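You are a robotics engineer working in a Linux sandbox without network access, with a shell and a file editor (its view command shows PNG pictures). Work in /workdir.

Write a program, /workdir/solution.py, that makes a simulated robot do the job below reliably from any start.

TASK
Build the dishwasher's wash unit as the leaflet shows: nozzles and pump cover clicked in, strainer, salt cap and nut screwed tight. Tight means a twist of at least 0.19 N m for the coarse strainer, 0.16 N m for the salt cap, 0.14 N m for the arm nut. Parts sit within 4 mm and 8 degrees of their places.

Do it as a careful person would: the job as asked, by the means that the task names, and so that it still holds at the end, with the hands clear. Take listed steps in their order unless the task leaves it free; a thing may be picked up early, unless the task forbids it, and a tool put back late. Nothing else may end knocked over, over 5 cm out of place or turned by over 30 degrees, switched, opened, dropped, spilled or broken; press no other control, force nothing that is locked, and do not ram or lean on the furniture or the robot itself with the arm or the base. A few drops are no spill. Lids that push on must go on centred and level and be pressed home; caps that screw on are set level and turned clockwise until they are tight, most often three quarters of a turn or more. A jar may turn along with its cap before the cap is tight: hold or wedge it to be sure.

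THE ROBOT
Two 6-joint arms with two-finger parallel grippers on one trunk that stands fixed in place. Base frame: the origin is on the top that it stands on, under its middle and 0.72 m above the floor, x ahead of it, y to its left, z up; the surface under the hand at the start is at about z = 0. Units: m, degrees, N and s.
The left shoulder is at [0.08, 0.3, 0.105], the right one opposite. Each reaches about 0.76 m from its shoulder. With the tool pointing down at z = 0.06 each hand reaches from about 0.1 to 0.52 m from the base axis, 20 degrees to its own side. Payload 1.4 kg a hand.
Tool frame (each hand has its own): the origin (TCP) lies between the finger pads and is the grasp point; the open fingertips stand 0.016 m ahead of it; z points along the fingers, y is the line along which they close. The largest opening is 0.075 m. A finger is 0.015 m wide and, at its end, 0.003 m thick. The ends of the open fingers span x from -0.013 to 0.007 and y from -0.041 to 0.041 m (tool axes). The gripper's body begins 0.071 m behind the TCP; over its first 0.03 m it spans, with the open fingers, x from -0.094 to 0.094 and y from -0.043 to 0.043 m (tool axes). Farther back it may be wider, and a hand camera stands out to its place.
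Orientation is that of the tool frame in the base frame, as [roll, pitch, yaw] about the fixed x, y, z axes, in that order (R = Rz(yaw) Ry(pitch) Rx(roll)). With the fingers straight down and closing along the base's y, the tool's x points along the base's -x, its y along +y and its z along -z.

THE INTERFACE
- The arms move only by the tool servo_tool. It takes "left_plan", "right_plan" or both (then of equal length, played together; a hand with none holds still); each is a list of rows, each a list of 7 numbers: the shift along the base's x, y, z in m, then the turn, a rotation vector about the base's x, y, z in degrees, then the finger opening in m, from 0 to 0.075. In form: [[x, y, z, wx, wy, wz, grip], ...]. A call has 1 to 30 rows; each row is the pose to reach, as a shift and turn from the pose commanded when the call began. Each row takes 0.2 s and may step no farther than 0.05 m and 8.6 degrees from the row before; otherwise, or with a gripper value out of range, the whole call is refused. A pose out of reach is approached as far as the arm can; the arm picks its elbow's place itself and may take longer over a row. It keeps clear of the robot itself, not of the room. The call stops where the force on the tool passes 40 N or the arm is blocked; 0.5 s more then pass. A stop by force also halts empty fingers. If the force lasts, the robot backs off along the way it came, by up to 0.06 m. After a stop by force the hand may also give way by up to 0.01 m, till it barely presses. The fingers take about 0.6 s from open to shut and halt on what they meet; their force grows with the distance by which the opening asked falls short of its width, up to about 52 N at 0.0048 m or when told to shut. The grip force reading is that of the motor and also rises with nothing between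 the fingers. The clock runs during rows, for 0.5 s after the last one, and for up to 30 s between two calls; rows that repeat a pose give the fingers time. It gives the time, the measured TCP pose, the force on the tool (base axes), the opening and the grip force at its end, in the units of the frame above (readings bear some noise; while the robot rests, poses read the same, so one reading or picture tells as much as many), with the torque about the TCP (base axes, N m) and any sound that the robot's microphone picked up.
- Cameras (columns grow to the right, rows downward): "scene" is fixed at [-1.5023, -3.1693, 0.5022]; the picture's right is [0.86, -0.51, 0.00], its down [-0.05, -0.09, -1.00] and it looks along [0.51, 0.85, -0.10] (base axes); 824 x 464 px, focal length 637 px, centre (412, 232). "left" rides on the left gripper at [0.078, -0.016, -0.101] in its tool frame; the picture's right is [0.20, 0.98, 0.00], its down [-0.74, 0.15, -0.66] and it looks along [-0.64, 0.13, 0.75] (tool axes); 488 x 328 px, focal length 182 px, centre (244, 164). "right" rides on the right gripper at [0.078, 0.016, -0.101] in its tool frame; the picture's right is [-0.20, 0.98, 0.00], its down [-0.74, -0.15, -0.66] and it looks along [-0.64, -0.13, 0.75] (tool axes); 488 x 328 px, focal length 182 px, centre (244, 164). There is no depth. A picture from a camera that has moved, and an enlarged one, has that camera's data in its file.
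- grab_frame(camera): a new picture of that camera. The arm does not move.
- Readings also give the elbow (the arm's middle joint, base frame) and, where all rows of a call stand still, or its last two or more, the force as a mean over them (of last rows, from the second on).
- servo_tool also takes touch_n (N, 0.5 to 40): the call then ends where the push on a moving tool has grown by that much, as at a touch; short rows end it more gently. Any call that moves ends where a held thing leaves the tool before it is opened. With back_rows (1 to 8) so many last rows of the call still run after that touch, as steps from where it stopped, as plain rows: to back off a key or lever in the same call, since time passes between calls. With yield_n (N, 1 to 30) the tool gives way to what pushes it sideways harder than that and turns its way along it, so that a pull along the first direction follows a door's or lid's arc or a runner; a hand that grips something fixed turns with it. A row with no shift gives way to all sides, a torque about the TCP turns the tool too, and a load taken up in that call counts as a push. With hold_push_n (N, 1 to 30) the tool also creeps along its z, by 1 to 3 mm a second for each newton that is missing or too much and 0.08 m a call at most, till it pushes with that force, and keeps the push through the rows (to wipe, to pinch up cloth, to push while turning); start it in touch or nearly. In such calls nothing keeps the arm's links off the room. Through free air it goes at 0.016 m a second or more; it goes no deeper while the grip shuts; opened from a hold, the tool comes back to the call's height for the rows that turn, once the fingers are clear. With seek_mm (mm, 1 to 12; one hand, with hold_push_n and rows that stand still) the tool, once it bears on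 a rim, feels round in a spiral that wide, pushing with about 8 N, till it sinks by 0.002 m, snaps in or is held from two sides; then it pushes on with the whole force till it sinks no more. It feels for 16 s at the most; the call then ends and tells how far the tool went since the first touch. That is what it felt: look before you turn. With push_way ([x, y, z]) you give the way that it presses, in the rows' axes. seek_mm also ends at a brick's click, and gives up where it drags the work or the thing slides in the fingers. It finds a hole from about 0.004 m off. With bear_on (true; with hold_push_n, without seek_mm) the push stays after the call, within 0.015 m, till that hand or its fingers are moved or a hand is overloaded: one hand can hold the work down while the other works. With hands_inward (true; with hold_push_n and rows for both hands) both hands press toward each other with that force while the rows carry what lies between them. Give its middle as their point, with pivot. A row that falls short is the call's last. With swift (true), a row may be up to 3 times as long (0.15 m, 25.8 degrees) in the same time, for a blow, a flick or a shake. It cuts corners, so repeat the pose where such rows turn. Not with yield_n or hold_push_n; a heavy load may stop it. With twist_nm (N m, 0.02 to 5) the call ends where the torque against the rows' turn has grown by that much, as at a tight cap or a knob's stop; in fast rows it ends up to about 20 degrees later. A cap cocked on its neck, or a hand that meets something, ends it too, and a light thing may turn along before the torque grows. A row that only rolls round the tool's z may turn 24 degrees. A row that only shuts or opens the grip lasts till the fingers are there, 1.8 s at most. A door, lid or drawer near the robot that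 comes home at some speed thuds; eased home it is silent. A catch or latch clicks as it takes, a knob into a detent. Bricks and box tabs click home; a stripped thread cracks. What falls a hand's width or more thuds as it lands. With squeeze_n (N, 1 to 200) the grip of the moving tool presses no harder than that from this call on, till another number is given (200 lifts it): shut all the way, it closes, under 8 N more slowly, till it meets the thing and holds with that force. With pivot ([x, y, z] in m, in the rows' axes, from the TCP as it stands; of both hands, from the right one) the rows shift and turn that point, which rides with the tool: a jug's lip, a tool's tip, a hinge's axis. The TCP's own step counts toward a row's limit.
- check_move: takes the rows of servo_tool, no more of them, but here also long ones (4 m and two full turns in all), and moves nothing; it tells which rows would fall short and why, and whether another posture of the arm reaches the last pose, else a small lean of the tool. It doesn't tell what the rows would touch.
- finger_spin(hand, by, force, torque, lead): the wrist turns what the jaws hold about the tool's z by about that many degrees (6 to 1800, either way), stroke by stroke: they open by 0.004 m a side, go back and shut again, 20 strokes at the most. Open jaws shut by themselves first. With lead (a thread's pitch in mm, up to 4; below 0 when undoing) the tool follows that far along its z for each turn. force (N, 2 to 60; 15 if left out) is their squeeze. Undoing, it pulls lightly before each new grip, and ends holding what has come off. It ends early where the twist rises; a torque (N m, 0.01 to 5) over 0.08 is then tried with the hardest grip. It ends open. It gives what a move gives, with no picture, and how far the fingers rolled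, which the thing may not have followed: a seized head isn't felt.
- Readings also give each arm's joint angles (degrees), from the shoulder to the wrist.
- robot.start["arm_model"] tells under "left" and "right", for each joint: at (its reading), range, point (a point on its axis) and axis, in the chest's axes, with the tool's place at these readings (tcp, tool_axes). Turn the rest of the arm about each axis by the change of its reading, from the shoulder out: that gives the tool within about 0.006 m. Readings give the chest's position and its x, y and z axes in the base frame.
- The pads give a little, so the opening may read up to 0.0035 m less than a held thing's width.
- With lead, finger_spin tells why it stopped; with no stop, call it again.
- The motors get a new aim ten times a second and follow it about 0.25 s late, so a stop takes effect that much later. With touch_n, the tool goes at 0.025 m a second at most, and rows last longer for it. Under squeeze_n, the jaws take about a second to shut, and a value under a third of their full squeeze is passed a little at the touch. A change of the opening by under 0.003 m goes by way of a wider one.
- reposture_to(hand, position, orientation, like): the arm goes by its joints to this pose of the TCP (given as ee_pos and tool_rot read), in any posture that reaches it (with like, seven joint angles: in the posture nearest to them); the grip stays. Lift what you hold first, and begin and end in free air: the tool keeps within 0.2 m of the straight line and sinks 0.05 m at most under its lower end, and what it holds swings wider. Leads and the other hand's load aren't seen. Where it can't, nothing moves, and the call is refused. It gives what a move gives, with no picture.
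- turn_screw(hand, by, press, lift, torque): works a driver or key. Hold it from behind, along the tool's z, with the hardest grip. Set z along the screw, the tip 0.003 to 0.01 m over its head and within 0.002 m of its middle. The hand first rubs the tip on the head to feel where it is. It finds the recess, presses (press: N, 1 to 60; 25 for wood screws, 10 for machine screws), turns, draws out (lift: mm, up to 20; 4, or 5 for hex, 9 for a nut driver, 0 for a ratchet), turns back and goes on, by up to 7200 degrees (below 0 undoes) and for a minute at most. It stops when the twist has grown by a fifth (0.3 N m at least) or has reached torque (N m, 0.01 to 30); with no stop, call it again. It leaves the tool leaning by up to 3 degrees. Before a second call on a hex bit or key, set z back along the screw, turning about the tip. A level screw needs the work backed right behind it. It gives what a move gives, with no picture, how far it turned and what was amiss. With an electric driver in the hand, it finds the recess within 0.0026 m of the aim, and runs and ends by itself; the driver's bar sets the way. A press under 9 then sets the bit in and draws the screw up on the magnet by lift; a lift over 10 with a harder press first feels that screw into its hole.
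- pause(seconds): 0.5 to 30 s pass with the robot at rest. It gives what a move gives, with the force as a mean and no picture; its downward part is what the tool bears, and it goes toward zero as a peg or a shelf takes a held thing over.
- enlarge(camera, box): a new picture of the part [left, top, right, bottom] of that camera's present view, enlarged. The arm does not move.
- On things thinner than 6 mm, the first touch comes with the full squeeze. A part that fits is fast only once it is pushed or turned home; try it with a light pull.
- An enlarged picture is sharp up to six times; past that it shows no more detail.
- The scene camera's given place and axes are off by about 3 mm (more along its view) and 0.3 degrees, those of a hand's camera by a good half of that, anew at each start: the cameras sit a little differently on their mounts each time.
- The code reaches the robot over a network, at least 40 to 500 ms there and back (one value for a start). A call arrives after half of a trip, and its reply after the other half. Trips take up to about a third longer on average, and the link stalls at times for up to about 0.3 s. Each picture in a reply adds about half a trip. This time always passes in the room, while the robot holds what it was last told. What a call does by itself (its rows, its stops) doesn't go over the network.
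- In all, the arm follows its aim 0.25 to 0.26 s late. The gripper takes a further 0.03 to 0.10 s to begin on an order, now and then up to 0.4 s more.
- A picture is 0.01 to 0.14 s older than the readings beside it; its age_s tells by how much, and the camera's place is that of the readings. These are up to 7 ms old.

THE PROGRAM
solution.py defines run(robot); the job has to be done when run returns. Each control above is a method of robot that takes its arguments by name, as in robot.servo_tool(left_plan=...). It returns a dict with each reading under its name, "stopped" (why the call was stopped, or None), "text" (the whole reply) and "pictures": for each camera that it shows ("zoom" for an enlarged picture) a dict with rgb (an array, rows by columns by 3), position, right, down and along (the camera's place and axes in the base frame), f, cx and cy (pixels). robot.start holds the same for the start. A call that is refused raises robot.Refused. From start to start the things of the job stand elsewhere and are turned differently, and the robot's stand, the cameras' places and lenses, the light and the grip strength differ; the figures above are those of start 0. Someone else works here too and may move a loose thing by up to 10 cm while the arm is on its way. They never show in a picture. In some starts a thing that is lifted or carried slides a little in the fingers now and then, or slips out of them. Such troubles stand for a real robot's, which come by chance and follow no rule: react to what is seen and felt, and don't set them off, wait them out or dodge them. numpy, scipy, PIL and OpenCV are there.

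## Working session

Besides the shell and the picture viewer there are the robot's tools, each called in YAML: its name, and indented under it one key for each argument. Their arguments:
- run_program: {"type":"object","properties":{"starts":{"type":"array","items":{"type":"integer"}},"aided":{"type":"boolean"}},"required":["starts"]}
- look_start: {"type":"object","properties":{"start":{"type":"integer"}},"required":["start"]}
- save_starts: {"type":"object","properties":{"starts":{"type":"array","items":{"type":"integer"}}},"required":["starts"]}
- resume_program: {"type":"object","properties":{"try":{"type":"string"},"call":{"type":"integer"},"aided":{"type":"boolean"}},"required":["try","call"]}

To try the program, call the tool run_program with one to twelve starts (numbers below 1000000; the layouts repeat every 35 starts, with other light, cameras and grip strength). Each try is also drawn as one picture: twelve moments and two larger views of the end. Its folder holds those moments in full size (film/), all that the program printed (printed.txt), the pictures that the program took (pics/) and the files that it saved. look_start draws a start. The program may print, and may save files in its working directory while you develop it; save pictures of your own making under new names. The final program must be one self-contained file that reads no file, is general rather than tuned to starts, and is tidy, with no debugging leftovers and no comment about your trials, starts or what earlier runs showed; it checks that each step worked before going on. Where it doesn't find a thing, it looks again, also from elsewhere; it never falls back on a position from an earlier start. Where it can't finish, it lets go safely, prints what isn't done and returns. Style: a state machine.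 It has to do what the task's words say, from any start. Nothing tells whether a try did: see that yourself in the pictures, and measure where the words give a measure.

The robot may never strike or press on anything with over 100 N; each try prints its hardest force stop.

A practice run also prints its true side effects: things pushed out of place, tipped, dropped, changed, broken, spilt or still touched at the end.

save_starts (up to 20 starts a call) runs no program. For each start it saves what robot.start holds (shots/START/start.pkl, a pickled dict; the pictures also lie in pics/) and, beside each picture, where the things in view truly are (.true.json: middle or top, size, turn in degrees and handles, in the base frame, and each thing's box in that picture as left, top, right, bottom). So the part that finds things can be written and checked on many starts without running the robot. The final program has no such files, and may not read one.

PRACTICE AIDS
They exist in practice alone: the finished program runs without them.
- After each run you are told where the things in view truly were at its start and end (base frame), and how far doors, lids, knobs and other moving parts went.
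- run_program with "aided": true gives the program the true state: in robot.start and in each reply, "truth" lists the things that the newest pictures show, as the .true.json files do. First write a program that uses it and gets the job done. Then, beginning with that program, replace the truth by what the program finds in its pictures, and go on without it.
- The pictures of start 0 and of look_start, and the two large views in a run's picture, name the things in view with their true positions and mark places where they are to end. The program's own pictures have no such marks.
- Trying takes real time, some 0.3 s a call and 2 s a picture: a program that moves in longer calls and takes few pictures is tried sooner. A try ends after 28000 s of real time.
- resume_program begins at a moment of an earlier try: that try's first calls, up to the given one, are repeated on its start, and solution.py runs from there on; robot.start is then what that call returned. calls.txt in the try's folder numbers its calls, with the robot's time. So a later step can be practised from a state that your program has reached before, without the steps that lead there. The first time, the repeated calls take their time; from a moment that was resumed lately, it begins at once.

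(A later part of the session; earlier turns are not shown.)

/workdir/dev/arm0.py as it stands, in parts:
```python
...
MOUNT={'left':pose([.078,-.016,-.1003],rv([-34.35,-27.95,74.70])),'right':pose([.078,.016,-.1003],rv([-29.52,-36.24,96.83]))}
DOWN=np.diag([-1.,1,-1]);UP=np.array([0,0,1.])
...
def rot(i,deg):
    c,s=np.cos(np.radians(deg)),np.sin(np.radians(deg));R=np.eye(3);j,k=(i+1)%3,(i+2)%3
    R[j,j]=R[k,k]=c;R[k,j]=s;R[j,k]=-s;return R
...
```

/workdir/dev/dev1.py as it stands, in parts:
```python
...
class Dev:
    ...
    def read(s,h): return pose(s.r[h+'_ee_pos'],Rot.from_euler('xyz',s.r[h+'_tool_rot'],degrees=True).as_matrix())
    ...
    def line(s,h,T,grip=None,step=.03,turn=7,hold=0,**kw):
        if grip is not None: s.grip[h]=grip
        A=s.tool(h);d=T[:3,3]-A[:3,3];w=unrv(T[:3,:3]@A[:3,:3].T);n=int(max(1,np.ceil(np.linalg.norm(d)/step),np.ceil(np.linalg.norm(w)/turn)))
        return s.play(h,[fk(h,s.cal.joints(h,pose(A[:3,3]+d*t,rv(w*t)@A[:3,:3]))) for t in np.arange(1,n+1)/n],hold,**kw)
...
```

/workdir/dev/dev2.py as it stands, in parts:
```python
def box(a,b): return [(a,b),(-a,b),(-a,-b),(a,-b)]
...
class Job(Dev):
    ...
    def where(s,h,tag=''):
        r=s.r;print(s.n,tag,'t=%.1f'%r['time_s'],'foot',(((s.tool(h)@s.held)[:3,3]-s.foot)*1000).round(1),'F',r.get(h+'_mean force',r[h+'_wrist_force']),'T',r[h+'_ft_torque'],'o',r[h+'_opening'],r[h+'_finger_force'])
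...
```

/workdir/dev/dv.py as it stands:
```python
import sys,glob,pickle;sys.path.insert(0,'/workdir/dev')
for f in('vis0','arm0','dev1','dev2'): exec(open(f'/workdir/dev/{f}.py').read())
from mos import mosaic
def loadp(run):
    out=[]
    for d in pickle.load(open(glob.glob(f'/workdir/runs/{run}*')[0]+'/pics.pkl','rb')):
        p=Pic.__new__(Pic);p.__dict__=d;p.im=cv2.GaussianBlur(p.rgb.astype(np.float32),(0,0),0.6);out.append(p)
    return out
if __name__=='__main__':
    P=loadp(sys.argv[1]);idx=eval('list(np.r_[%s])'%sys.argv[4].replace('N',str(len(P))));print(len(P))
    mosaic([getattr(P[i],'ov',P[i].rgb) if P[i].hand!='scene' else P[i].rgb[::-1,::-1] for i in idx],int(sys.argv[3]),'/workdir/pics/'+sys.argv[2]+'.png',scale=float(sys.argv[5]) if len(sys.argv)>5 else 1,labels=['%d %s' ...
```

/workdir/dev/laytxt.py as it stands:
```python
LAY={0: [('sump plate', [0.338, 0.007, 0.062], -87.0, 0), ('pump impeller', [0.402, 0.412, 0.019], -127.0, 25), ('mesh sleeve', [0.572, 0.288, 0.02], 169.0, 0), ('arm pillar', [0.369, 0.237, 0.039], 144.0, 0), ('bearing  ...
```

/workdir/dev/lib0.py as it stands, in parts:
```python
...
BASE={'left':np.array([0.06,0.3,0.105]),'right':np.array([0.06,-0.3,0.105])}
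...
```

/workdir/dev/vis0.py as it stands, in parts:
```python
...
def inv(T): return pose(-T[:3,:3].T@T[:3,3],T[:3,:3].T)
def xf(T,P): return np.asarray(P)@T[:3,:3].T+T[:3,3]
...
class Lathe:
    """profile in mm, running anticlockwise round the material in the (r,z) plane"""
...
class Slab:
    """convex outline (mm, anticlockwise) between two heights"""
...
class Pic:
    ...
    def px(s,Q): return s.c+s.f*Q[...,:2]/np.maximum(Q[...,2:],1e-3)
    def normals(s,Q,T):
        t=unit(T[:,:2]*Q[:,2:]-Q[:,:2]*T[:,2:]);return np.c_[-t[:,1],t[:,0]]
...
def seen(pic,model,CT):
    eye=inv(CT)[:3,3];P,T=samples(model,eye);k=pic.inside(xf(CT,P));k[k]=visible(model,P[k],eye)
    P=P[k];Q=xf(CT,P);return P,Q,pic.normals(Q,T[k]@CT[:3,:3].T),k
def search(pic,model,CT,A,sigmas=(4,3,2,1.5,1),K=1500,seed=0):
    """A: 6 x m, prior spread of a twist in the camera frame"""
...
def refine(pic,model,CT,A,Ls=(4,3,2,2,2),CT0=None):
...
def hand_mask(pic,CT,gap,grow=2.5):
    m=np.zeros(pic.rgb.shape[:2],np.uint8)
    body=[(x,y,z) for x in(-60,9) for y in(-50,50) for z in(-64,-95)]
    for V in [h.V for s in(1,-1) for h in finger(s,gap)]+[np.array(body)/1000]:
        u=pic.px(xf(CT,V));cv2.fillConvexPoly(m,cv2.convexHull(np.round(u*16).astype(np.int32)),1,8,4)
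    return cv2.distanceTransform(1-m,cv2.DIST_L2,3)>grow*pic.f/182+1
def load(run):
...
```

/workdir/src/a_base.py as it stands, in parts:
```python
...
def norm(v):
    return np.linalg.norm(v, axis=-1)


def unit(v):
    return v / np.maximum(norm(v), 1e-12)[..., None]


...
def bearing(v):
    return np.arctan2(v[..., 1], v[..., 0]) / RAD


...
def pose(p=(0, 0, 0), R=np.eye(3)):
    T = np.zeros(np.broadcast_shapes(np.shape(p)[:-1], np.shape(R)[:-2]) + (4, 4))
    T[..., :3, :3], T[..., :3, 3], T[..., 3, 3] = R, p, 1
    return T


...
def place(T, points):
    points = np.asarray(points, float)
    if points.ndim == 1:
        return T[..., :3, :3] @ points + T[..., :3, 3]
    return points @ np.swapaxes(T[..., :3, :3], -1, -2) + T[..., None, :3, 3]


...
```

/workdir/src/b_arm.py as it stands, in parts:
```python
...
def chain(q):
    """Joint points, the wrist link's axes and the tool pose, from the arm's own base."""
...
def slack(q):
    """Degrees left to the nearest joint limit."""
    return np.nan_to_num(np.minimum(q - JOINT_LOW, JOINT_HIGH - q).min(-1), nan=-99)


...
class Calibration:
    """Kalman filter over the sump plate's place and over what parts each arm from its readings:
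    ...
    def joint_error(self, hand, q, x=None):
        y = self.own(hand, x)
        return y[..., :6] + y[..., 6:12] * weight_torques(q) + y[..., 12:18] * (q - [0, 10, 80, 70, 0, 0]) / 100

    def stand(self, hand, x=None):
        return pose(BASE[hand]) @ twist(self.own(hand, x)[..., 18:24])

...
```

View /workdir/pics/a.png

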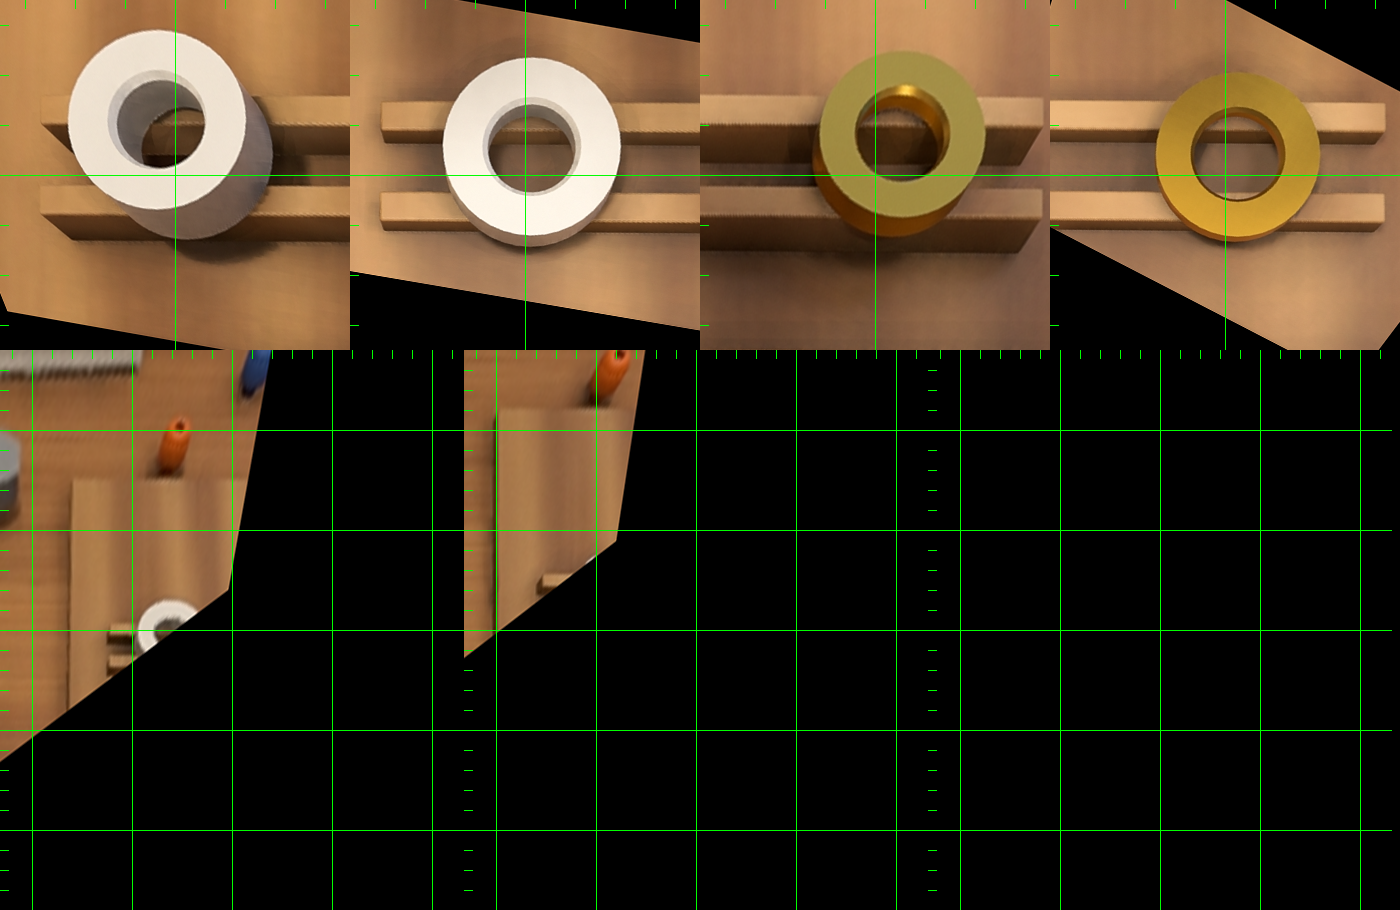

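```bash
cd /workdir; cat > /tmp/o.py <<'E'
import sys,glob,pickle
sys.argv=['x'];exec(open('dev/dv.py').read().split("if __name__")[0]);exec(open('dev/laytxt.py').read())
def ortho(p,CT,z,a,b,s):
    X,Y=np.meshgrid(np.arange(-a,a,1/s),np.arange(b,-b,-1/s));u=p.px(xf(CT,np.dstack([X,Y,0*X+z])/1000)).astype(np.float32)
    im=cv2.remap(p.rgb[...,::-1].copy(),u[...,0],u[...,1],cv2.INTER_CUBIC)
    for x in range(-a//10*10+10,a,10): cv2.line(im,(int((x+a)*s),0),(int((x+a)*s),8 if x%50 else 2*b*s),(0,255,0),1)
    for y in range(-b//10*10+10,b,10): cv2.line(im,(0,int((b-y)*s)),(8 if y%50 else 2*a*s,int((b-y)*s)),(0,255,0),1)
    return im
NB=[Slab(box(95,125),0,8,levels=[8])]+[Lathe([(r+0,z0),(R,z0),(R,z1),(r,z1),(r,z0)],(x,20)) for R,r,z0,z1,x in((16.6,8.3,16,24,-45),(15.5,8.3,16,19.6,45))]
SB=[Slab(box(105,125),0,8,levels=[8])]
I=[]
for s,name,M,z in((4,'nozzle board',NB,20),(9,'nozzle board',NB,20),(26,'nozzle board',NB,20),(4,'sump board',SB,24),(9,'sump board',SB,24),(26,'sump board',SB,24)):
    t=[t for t in LAY[s] if t[0]==name][0];B=pose([*t[1][:2],0],rot(2,t[2]));best=None
    for p in load('0??_start%d'%s if s>2 else ''):
        p.free=hand_mask(p,inv(p.T)@p.tool,p.gap);CT=inv(p.T)@B
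        if len(seen(p,M,CT)[0])<60: continue
        A=np.diag([.008]*3+[.035]*3);C,sc=search(p,M,CT,A);C,q,_=refine(p,M,C,A*3,CT0=CT);n=len(seen(p,M,C)[0])*q/C[2,3]
        if best is None or n>best[0]: best=n,p,C
    I.append(ortho(best[1],best[2],z,116,136,2))
cv2.imwrite('pics/a.png',np.vstack([np.hstack(I[:3]),np.hstack(I[3:])]))
E
python /tmp/o.py
```

```text
(no output)
```

View /workdir/pics/a.png

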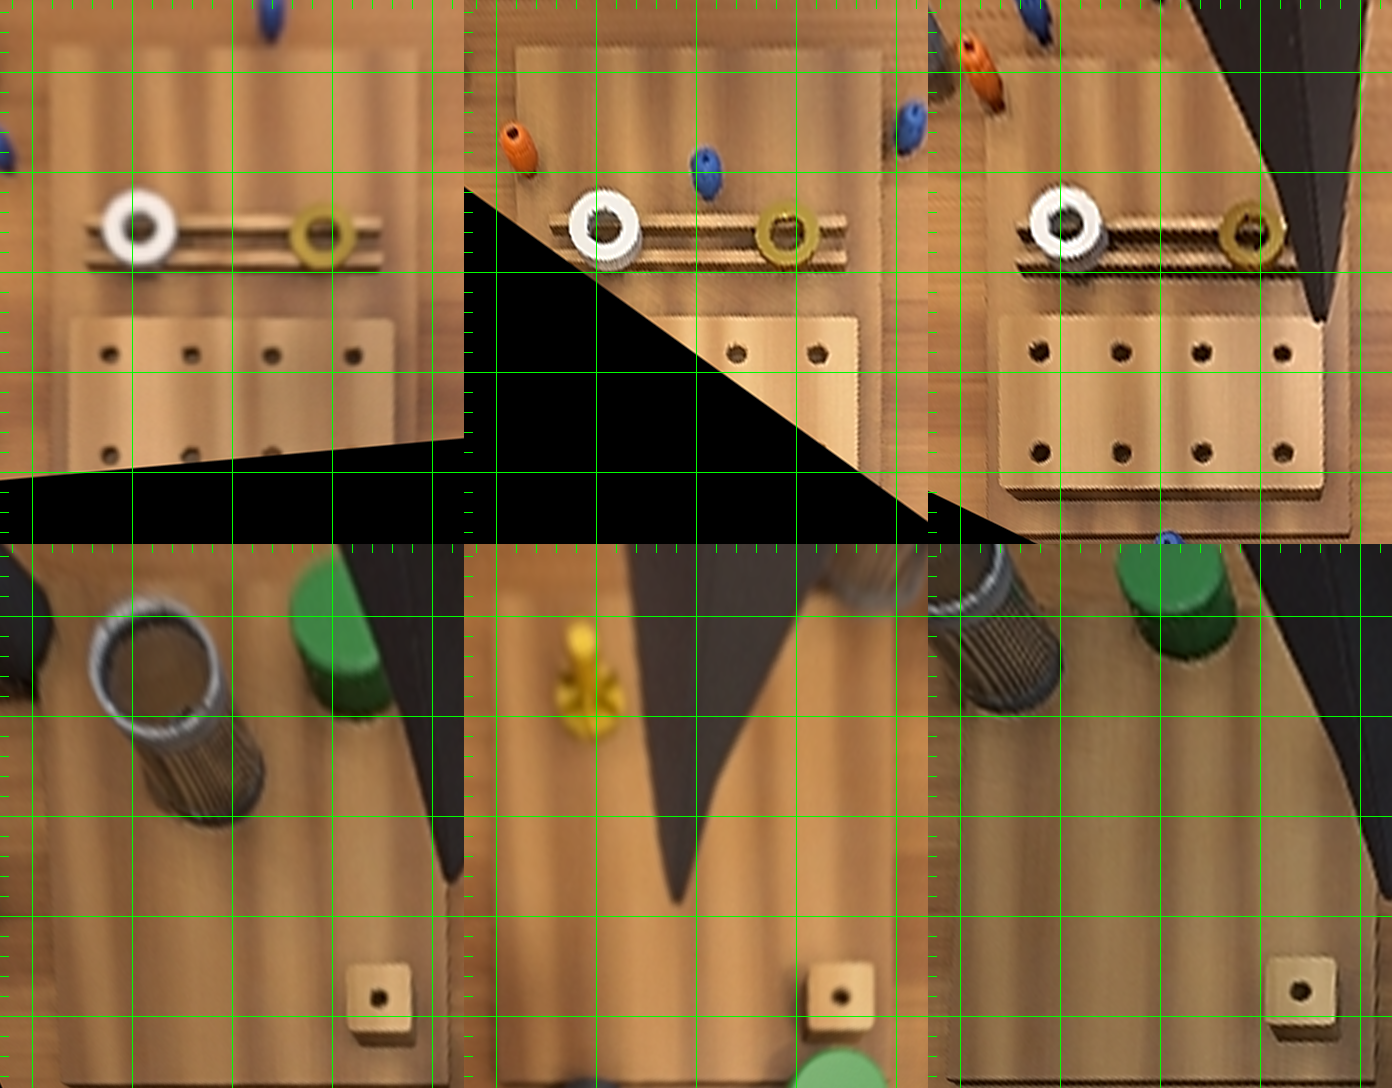

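```bash
cd /workdir/src
cat > c_shapes.py <<'E'
# ---------------------------------------------------------------- shapes and their edges

class Lathe:
    """A turned shape; its profile runs anticlockwise round the material in the (radius, z) plane."""

    def __init__(self, profile, at=(0, 0), count=40, smooth=()):
        self.profile, self.at = np.array(profile, float), np.array([*at, 0.])
        a = np.arange(count) * 2 * np.pi / count
        ring = np.c_[np.cos(a), np.sin(a), 0 * a]
        rings = [r * ring + z * UP for i, (r, z) in enumerate(self.profile) if r > 0 and i not in smooth]
        self.points, self.tangents = np.vstack(rings), np.tile(np.cross(UP, ring), (len(rings), 1))
        self.faces = [(*p, *q) for p, q in zip(self.profile, self.profile[1:])]

    def edges(self, eye):
        e = eye - self.at
        points, tangents = [self.points], [self.tangents]
        for r0, z0, r1, z1 in self.faces:
            if z1 - z0 < 2.5:
                continue
            slope = (r1 - r0) / (z1 - z0)
            half = np.arccos(np.clip((r0 + slope * (e[2] - z0)) / max(norm(e[:2]), 1e-6), -1, 1))
            n = int(np.clip((z1 - z0) / 2, 3, 25))
            t = (np.arange(n)[:, None] + .5) / n
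            for b in np.arctan2(e[1], e[0]) + np.array([half, -half]):
                out = np.array([np.cos(b), np.sin(b), 0])
                points.append((r0 + t * (r1 - r0) + .02) * out + (z0 + t * (z1 - z0)) * UP)
                tangents.append(np.tile(unit(slope * out + UP), (n, 1)))
        return np.vstack(points) + self.at, np.vstack(tangents)

    def hides(self, points, eye):
        Q, D, far = points - self.at, unit(eye - points), norm(eye - points)
        hit = np.zeros(len(points), bool)
        with np.errstate(all='ignore'):
            for r0, z0, r1, z1 in self.faces:
                if z0 == z1:
                    t = (z0 - Q[:, 2]) / D[:, 2]
                    r = norm(Q[:, :2] + t[:, None] * D[:, :2])
                    hit |= (t > .2) & (t < far) & ((r - r0) * (r - r1) < 0)
                    continue
                slope = (r1 - r0) / (z1 - z0)
                r = r0 + slope * (Q[:, 2] - z0)
                a = D[:, 0] ** 2 + D[:, 1] ** 2 - (slope * D[:, 2]) ** 2
                b = Q[:, 0] * D[:, 0] + Q[:, 1] * D[:, 1] - r * slope * D[:, 2]
                root = np.sqrt(b * b - a * (Q[:, 0] ** 2 + Q[:, 1] ** 2 - r * r))
                for t in (-b - root) / a, (-b + root) / a:
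                    z = Q[:, 2] + t * D[:, 2]
                    hit |= (t > .2) & (t < far) & ((z - z0) * (z - z1) < 0)
        return hit

    def outline(self):
        return self.points + self.at


class Slab:
    """A convex outline, anticlockwise, between two heights; holes may be seen into as deep as `skin`."""

    def __init__(self, corners, low, high, levels=None, step=6., skin=0.):
        corners = np.array(corners, float)
        sides = np.roll(corners, -1, 0) - corners
        out = unit(np.c_[sides[:, 1], -sides[:, 0]])
        self.normals = np.vstack([np.c_[out, 0 * out[:, 0]], UP, -UP])
        self.offsets = np.r_[(out * corners).sum(1), high, -low]
        counts = np.maximum(1, norm(sides) // step).astype(int)
        rim = np.vstack([c + np.outer((np.arange(n) + .5) / n, s) for c, s, n in zip(corners, sides, counts)])
        levels = levels or (low, high)
        self.points = np.vstack([np.c_[rim, np.full(len(rim), z)] for z in levels])
        self.tangents = np.tile(np.c_[np.repeat(unit(sides), counts, 0), np.zeros(len(rim))], (len(levels), 1))
        self.corners = np.array([(*c, z) for c in corners for z in (low, high)])
        self.solid_below = high - skin

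    def edges(self, eye):
        return self.points, self.tangents

    def hides(self, points, eye):
        rate, room = (eye - points) @ self.normals.T, self.offsets - .01 - points @ self.normals.T
        with np.errstate(all='ignore'):
            t = room / rate
        crossed = np.where(rate < 0, t, 0).max(1).clip(0) < np.where(rate >= 0, t, 1).min(1).clip(None, 1)
        return crossed & ((points[:, 2] < self.solid_below) | (points[:, 2] > self.offsets[-2]))

    def outline(self):
        return self.corners


def box(a, b, x=0, y=0):
    return [(x + a, y + b), (x - a, y + b), (x - a, y - b), (x + a, y - b)]


def rounded(a, b, r):
    return [np.array(c) + r * np.array([np.cos(t), np.sin(t)])
            for k, c in enumerate(box(a - r, b - r)) for t in np.pi / 2 * (k + np.linspace(0, 1, 5))]


def tube(outer, inner, height, chamfer):
    return [Lathe([(inner, 0), (outer, 0), (outer, height), (inner + chamfer, height), (inner, height - chamfer),
                   (inner, 0)], smooth=(5,))]


def bore(x, y, radius, top, depth, count):
    return Lathe([(radius + 1, top), (radius, top - 1), (radius, top - depth)], (x, y), count, smooth=(0, 2))


def nozzle(dot):
    return [Lathe([(0, 0), (3.2, 0), (3.8, .8), (3.8, 7.4), (7.5, 7.4), (7.5, 18.6), (5, 22), (dot, 22), (0, 22)],
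                  count=30, smooth=(2,))]


def blocks(T, rows):
    """Obstacles that stand on the table, each from (x, y, half length, half width, rounding, low, high)."""
    rows = np.array(rows, float)
    xy = place(T, rows[:, :3] * [1, 1, 0])[:, :2]
    return np.c_[xy, np.full(len(rows), bearing(T[:, 0])), rows[:, 2:5], rows[:, 5:] + T[2, 3]]


# ---------------------------------------------------------------- the kit

DECK = 22.4
FILTER, PUMP, VALVE, SALT, SPINDLE = (-82, -40), (-75, 48), (75, 48), (82, -40), (0, 0)
PLATE = [Slab(rounded(134.7, 87.7, 25), 0, 20, levels=[20]),
         Slab(rounded(130.8, 84.2, 22.7), 20, DECK, levels=[DECK]),
         Lathe([(31.6, DECK), (31.6, 33), (29.6, 33), (28.4, 31.8), (28.4, DECK)], FILTER, 56, smooth=(2,)),
         Lathe([(23.8, DECK), (23.8, 32.6), (20.5, 32.6), (20.5, DECK)], PUMP, 44),
         Lathe([(2.45, DECK), (2.45, 36), (0, 37)], PUMP, 8, smooth=(1,)),
         Lathe([(12, DECK), (12, 35.1), (5.5, 35.1), (4.3, 33.9), (4.3, DECK)], VALVE, 24, smooth=(2,)),
         Lathe([(22, DECK), (22, 35.6), (17, 35.6), (17, DECK)], SALT, 40),
         Lathe([(7.9, DECK), (7.9, 121.3), (6.2, 123), (0, 123)], count=16)]
PLATE_BLOCKS = [(0, 0, 110, 63, 25, 0, DECK), (*FILTER, 0, 0, 31.6, 0, 33), (*PUMP, 0, 0, 23.8, 0, 35),
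                (*VALVE, 0, 0, 12, 0, 35), (*SALT, 0, 0, 22, 0, 35.6), (*SPINDLE, 0, 0, 8, 0, 123)]
NOZZLE_BOARD_BLOCKS = [(0, 0, 95, 125, 0, 0, 8), (0, 20, 75, 12, 0, 0, 16), (0, -65, 80, 42, 0, 0, 20)]
SUMP_BOARD_BLOCKS = [(0, 0, 105, 125, 0, 0, 8), (72, -88, 16, 16, 0, 0, 24)]
ARM_OUTLINE = [(180, 8), (172, 14.3), (30, 24), (-30, 24), (-172, 14.3), (-180, 8)]
ARM_OUTLINE += [(-x, -y) for x, y in ARM_OUTLINE]
SPRAY_HOLES, DRIVE_HOLES = (48, -48, 86, -86, 124, -124), (162, -162)


@dataclass(eq=False)
class Kind:
    name: str
    height: float
    radius: float
    width: float        # between the pads
    grip_at: float      # height of the grasp on the axis
    depth: float        # of the grasp from the fingertips
    shapes: list
    seat: tuple         # on the plate; None for the wash arm's holes
    mouth: float        # height of its foot when it meets its seat
    home: float         # height of its foot when it is home
    fastening: str = ''
    torque: float = 0.  # least twist that counts as tight, N m
    two_ended: bool = False

    @property
    def middle(self):
        return UP * self.height / 2


SLEEVE = Kind('mesh sleeve', 39.8, 27.5, 55, 30, 10,
              [Lathe([(24.1, 0), (27.4, 0), (27.4, 5.8), (27.5, 33.4), (27.5, 39.8), (25.1, 39.8), (24.1, 38.8),
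                      (24.1, 0)], count=60, smooth=(7,))], FILTER, 33, DECK, two_ended=True)
IMPELLER = Kind('pump impeller', 27, 16.6, 13, 22, 7,
                [Lathe([(0, 0), (16.5, 0), (16.5, 3), (0, 3)]),
                 Lathe([(6.5, 11), (6.5, 25.8), (5.4, 27), (0, 27)], smooth=(0,))], PUMP, 37, DECK)
CHECK_VALVE = Kind('check valve', 29, 12, 11.8, 25, 6,
                   [Lathe([(0, 0), (3, 0), (3.85, 1), (3.85, 12), (11.9, 12), (11.9, 15.1), (5.9, 15.1), (5.9, 28.3),
                           (5.2, 29), (0, 29)], smooth=(2, 8))], VALVE, 35.1, 23.1)
SALT_CAP = Kind('salt cap', 21, 26, 52, 13, 8, [Lathe([(0, 0), (25.85, 0), (26, 19), (24, 21), (0, 21)], count=60)],
                SALT, 35.6, DECK, 'screw', .16)
STRAINER = Kind('coarse strainer', 58.6, 29, 58, 41, 6,
                [Lathe([(0, 0), (22.3, 0), (23.6, 1.5), (23.6, 39), (29, 39), (29, 43), (0, 43)], count=60,
                       smooth=(2,)), Slab(box(24.3, 5.6), 43, 58.6, step=2.5)], FILTER, 62.2, 23.2, 'screw', .19)
COVER = Kind('pump cover', 34, 27, 54, 22, 10, [Lathe([(0, 0), (27, 0), (27, 31), (24.5, 34), (0, 34)], count=60)],
             PUMP, 32.6, DECK, 'click')
PILLAR = Kind('arm pillar', 62, 13.8, 27.5, 48, 10, tube(13.8, 8.3, 62, 1), SPINDLE, 123, DECK, two_ended=True)
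RING = Kind('bearing ring', 7.9, 16.6, 33, 4.5, 5, tube(16.6, 8.3, 7.9, 1), SPINDLE, 123, 84.4, two_ended=True)
WASH_ARM = Kind('wash arm', 14, 24, 48, 7, 7,
                [Slab(ARM_OUTLINE, 0, 14, skin=1.5), bore(0, 0, 8.3, 14, 14, 32)]
                + [bore(x, 0, 4.1, 14, 14, 16) for x in SPRAY_HOLES + DRIVE_HOLES], SPINDLE, 123, 92.3)
WASHER = Kind('thrust washer', 3.6, 15.5, 31, 1.8, 4, tube(15.5, 8.3, 3.6, .7), SPINDLE, 123, 106.3, two_ended=True)
NUT = Kind('arm nut', 21.5, 16.7, 33.4, 10, 7,
           [Lathe([(0, 0), (16.7, 0), (16.7, 14.1), (15.5, 17.8), (7.2, 21.3), (0, 21.5)], smooth=(4,))],
           SPINDLE, 123, 109.9, 'screw', .14)
SPRAY = Kind('spray nozzle', 22, 7.5, 15, 14.5, 5, nozzle(1.6), None, 106.3, 98.9, 'click')
DRIVE = Kind('drive nozzle', 22, 7.5, 15, 14.5, 5, nozzle(2.7), None, 106.3, 98.9, 'click')
KINDS = (SLEEVE, IMPELLER, CHECK_VALVE, SALT_CAP, STRAINER, COVER, PILLAR, RING, WASH_ARM, WASHER, NUT, SPRAY, DRIVE)


@dataclass(eq=False)
class Part:
    kind: Kind
    pose: np.ndarray
    seated: bool = False

    @property
    def middle(self):
        return place(self.pose, self.kind.middle)

    def blocks(self):
        kind, T = self.kind, self.pose
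        if kind is WASH_ARM:
            return blocks(T, [(0, 0, 60, 24, 0, 0, 14), (0, 0, 165, 3, 15, 0, 14)])
        axis = T[:3, 2]
        sine = norm(axis[:2])
        rise = abs(axis[2]) * kind.height / 2 + sine * kind.radius
        length = max(0, sine * kind.height / 2 - (1 - abs(axis[2])) * kind.radius / 2)
        return blocks(pose(self.middle, rot(2, bearing(axis))), [(0, 0, length, 0, kind.radius, -rise, rise)])


E
cat > e_plan.py <<'E'
# ---------------------------------------------------------------- room to move, and the choice of grasps

FULL_OPENING = 75.
TIP, FINGER_WAY = np.array([2.5, 0, 16]), np.array([-.37, 0, -.93])
HEADINGS = np.arange(0, 360, 7.5)
LEANS = np.r_[-180:-35:7.5, -35:50:5., 52.5:180:7.5]
ROBOT_BLOCKS = [(0, 0, 0, 0, 56, 0, 85), (-15, 0, 0, 0, 30, 0, 700)]
ROBOT_BLOCKS += [row for x, y, _ in BASE.values() for row in ((x, y, 38, 100, 0, 0, 15), (x, y, 0, 0, 48, 0, 140))]
UNFIT = 1e3


def hand_balls(hand, opening):
    """The hand as balls in the tool's frame: x, y, z, radius and the clearance wanted."""
    balls = []
    for z in 16, 11, 4, -5, -15, -25, -35, -45, -53:
        back = np.interp(z, [-51, -45, -33, 16], [-94, -72, -52, -2.5])
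        thickness = np.interp(z, [-55, -15, 16], [24, 6.5, 2.5])
        wanted = np.interp(z, [-45, -10, 16], [12, 6, 3.5])
        balls += [(x, side * (opening / 2 + y), z, 0, wanted) for side in (1, -1)
                  for x in np.linspace(back, 7.5, int((7.5 - back) / 13) + 2) for y in (0, thickness)]
    balls += [(x, y, -75, 11, 12) for x in np.linspace(-88, -1, 7) for y in np.linspace(-39, 39, 6)]
    balls += [(-44, 0, z, 32, 14) for z in (-105, -135, -165)]
    y = MOUNT[hand][1, 3]
    balls += [(85, y, -109, 19, 14)] + [(x, y * x / 85, -117, 10, 14) for x in np.linspace(-10, 65, 6)]
    return np.array(balls)


def load_balls(kind, held):
    """A held part as balls in the tool's frame."""
    if kind is WASH_ARM:
        points, radius = [(x, y, 7) for x in np.linspace(-173, 173, 25) for y in (-11, 11)], 7
    else:
        radius = min(kind.radius, kind.height / 2, 8)
        ring = rot(2, np.arange(0, 360, 36.)) @ [kind.radius - radius, 0, 0]
        points = np.vstack([ring + UP * z for z in (radius, kind.height - radius)])
    return np.c_[place(held, points), np.tile([radius, 10], (len(points), 1))]


def distances(points, rows):
    """From points (..., 3) to obstacles; the obstacles make the last axis."""
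    points, rows = points[..., None].astype(np.float32), rows.astype(np.float32).T
    x, y, c, s = points[..., 0, :] - rows[0], points[..., 1, :] - rows[1], np.cos(rows[2] * RAD), np.sin(rows[2] * RAD)
    u, v = abs(c * x + s * y) - rows[3], abs(c * y - s * x) - rows[4]
    side = np.hypot(u.clip(0), v.clip(0)) + np.maximum(u, v).clip(None, 0) - rows[5]
    height = np.maximum(points[..., 2, :] - rows[7], np.where(rows[6] > 30, rows[6], -99) - points[..., 2, :])
    return np.hypot(side.clip(0), height.clip(0)) + np.maximum(side, height).clip(None, 0)


def from_segment(points, a, b):
    way = (b - a)[..., None, :]
    off = points - a[..., None, :]
    return norm(off - ((off * way).sum(-1) / (way * way).sum(-1)).clip(0, 1)[..., None] * way)


def tightness(clear, wanted):
    """Cost of a clearance: nothing beyond twice what is wanted, steep past the touch."""
    share = clear / wanted
    return .1 * (2 - share).clip(0) + 3 * (1 - share).clip(0) ** 2 + 4 * (-clear).clip(0)


class Room:
    """The obstacles as now known. Past the patch of table that the kit covers, nothing is known."""

    def __init__(self, calibration, obstacles, patch):
        self.calibration, self.obstacles = calibration, obstacles
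        self.fence = ConvexHull(patch).equations

    def outside(self, points):
        return (points[..., :2] @ self.fence[:, :2].T + self.fence[:, 2]).max(-1)

    def cost(self, hand, poses, balls, limit=UNFIT):
        """How bad each tool pose is, by joint limits, clearances and reaching into the unknown."""
        shape, poses = poses.shape[:-2], poses.reshape(-1, 4, 4)
        q = self.calibration.joints(hand, poses)
        free = slack(q)
        costs = np.where(free > 1, 3 * (1 - free / 12).clip(0) ** 2 + .3 * (1 - free / 40).clip(0), UNFIT)
        fit = np.flatnonzero(costs < limit)
        for k in np.array_split(fit, len(fit) // 100 + 1) if len(fit) else ():
            costs[k] += self.crowding(hand, poses[k], q[k], balls)
        return costs.clip(None, UNFIT).reshape(shape)

    def crowding(self, hand, poses, q, balls):
        joints, link, _ = chain(q + self.calibration.joint_error(hand, q))
        joints = place(self.calibration.stand(hand), joints)
        shoulder, elbow, wrist, roll = np.moveaxis(joints, 1, 0)
        points = place(poses, balls[:, :3])
        cost = tightness(from_segment(points, shoulder, elbow) - balls[:, 3] - 36, 12).max(1)
        arm = np.stack([wrist, roll, roll + 72 * link[:, :, 2], (elbow + 3 * wrist) / 4], 1)
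        points = np.concatenate([points, arm], 1)
        radii, wanted = np.r_[balls[:, 3], [36] * 4], np.r_[balls[:, 4], [20] * 4]
        cost += tightness(points[..., 2] - radii, wanted).max(1)
        reach = norm(points[..., :2] - poses[:, None, :2, 3]).max() + 30
        near = self.obstacles[distances(poses[:, :3, 3] * [1, 1, 0] + UP * 100, self.obstacles).min(0) < reach + 100]
        low = points[..., 2].min(0) - radii < near[:, 7, None] + 2 * wanted
        for row, k in zip(near, low):
            if k.any():
                cost += tightness(distances(points[:, k], row[None])[..., 0] - radii[k], wanted[k]).max(1)
        height = points[..., 2] - radii
        beyond = self.outside(points) + radii - np.interp(height, [0, 125, 170, 300], [25, 30, 80, 130])
        return cost + (beyond.max(1).clip(0) / 25) ** 2


def grasp(kind, lean, heading):
    """The tool's pose in a part's frame."""
    R = rot(2, heading) @ rot(1, -np.asarray(lean)) @ DOWN
    return pose(UP * kind.grip_at - R @ (TIP + kind.depth * FINGER_WAY), R)


def levelled(T):
    """The same pose, turned about its own axis until its y is level."""
    return T @ pose(R=rot(2, bearing(T[2, :2]))) if norm(T[2, :2]) > .02 else T


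E
cd ..; cat > /tmp/t.py <<'E'
for f in('a_base','b_arm','c_shapes','e_plan'): exec(open(f'/workdir/src/{f}.py').read())
import pickle,re
D=pickle.load(open('runs/016_start11/cm.pkl','rb'));c=Calibration();c.x[:]=0
B=hand_balls('right',40);print(len(B));RB=blocks(np.eye(4),ROBOT_BLOCKS)
for az,z,tilt,yaw,P,text in D:
    m=re.search(r"row (\d+): the arm would meet",text)
    if not m: continue
    k=int(m.group(1))-1;T=np.array(P[max(k-1,0):k+1]);T[:,:3,3]*=1000
    q=c.joints('right',T);J=chain(q)[0]+BASE['right'];X=place(T,B[:,:3])
    print(az,z,tilt,yaw,k,'upper',(from_segment(X,J[:,0],J[:,1])-B[:,3]).min(1).round(),'blocks',(distances(X,RB)-B[:,3,None]).min(1)[-1,-2:].round(),'slack',slack(q).round())
E
python /tmp/t.py
```

```text
232
0 0.03 0 0 11 upper [44. 35.] blocks [104.  -0.] slack [34. 33.]
0 0.03 0 30 18 upper [42. 39.] blocks [24. -9.] slack [26. 24.]
0 0.03 0 60 15 upper [58. 48.] blocks [48. 20.] slack [28. 27.]
0 0.03 0 90 14 upper [61. 52.] blocks [59. 22.] slack [27. 26.]
0 0.03 0 115 12 upper [66. 57.] blocks [68. 29.] slack [20. 21.]
0 0.03 0 -60 15 upper [58. 48.] blocks [48. 18.] slack [28. 27.]
0 0.03 0 -90 14 upper [61. 52.] blocks [59. 22.] slack [27. 26.]
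0 0.03 -15 0 14 upper [41. 33.] blocks [71.  7.] slack [25. 25.]
0 0.03 -15 30 20 upper [45. 41.] blocks [ 4. -6.] slack [21. 20.]
0 0.03 -15 60 17 upper [57. 48.] blocks [26. 16.] slack [22. 21.]
0 0.03 -15 90 15 upper [72. 62.] blocks [46. 33.] slack [20. 20.]
0 0.03 -15 115 14 upper [69. 60.] blocks [57. 30.] slack [17. 17.]
0 0.03 -15 -60 16 upper [67. 57.] blocks [36. 26.] slack [22. 22.]
0 0.03 -15 -90 16 upper [62. 52.] blocks [37. 23.] slack [20. 19.]
0 0.03 -30 0 17 upper [35. 28.] blocks [38. 17.] slack [18. 19.]
0 0.03 -30 30 20 upper [57. 52.] blocks [ 8. -8.] slack [18. 18.]
0 0.03 -30 60 18 upper [63. 53.] blocks [19.  4.] slack [16. 16.]
0 0.03 -30 90 17 upper [70. 60.] blocks [27. 15.] slack [14. 13.]
0 0.03 -30 115 16 upper [68. 59.] blocks [37. 26.] slack [11. 11.]
0 0.03 -30 -60 18 upper [63. 53.] blocks [19.  4.] slack [16. 16.]
0 0.03 -30 -90 17 upper [70. 60.] blocks [27. 15.] slack [14. 13.]
0 0.03 15 0 8 upper [43. 34.] blocks [84.  4.] slack [33. 31.]
0 0.03 15 30 13 upper [48. 45.] blocks [73.  1.] slack [25. 24.]
0 0.03 15 60 13 upper [61. 51.] blocks [64. 22.] slack [23. 22.]
0 0.03 15 90 12 upper [65. 55.] blocks [71. 24.] slack [21. 20.]
0 0.03 15 115 11 upper [62. 53.] blocks [51. 22.] slack [19. 18.]
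0 0.03 15 -60 14 upper [51. 42.] blocks [56.  8.] slack [22. 21.]
0 0.03 15 -90 13 upper [55. 46.] blocks [63. 14.] slack [20. 19.]
70 0.03 0 0 11 upper [44. 35.] blocks [40. -0.] slack [34. 33.]
70 0.03 0 30 13 upper [66. 60.] blocks [11. 19.] slack [32. 31.]
70 0.03 0 60 12 upper [88. 78.] blocks [11. 50.] slack [32. 31.]
70 0.03 0 90 11 upper [91. 81.] blocks [20. 52.] slack [31. 30.]
70 0.03 0 -60 15 upper [58. 48.] blocks [-1. 18.] slack [28. 27.]
70 0.03 0 -90 11 upper [91. 81.] blocks [20. 52.] slack [31. 30.]
-70 0.03 0 0 11 upper [44. 35.] blocks [40. -0.] slack [34. 33.]
-70 0.03 0 30 17 upper [45. 42.] blocks [-1. -6.] slack [27. 26.]
-70 0.03 0 60 14 upper [68. 58.] blocks [-1. 30.] slack [30. 28.]
-70 0.03 0 90 11 upper [91. 81.] blocks [20. 52.] slack [31. 30.]
-70 0.03 0 115 11 upper [75. 66.] blocks [19. 38.] slack [19. 20.]
-70 0.03 0 -60 11 upper [94. 87.] blocks [21. 47.] slack [32. 32.]
-70 0.03 0 -90 11 upper [91. 81.] blocks [20. 52.] slack [31. 30.]
0 0.07 0 0 13 upper [40. 33.] blocks [93. 20.] slack [22. 21.]
0 0.07 0 30 18 upper [50. 43.] blocks [46. 12.] slack [16. 14.]
0 0.07 0 60 15 upper [63. 54.] blocks [62. 21.] slack [18. 17.]
0 0.07 0 90 14 upper [70. 61.] blocks [71. 22.] slack [17. 15.]
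0 0.07 0 115 13 upper [66. 58.] blocks [81. 20.] slack [15. 14.]
0 0.07 0 -60 15 upper [63. 54.] blocks [62. 21.] slack [18. 17.]
0 0.07 0 -90 15 upper [61. 52.] blocks [63. 13.] slack [15. 14.]
95 0.03 0 0 11 upper [44. 35.] blocks [40. -0.] slack [34. 33.]
95 0.03 0 30 15 upper [54. 49.] blocks [-1.  5.] slack [30. 29.]
95 0.03 0 60 12 upper [88. 78.] blocks [16. 50.] slack [32. 31.]
95 0.03 0 -60 11 upper [94. 87.] blocks [26. 47.] slack [32. 32.]
95 0.03 0 -90 11 upper [91. 81.] blocks [26. 52.] slack [31. 30.]
```

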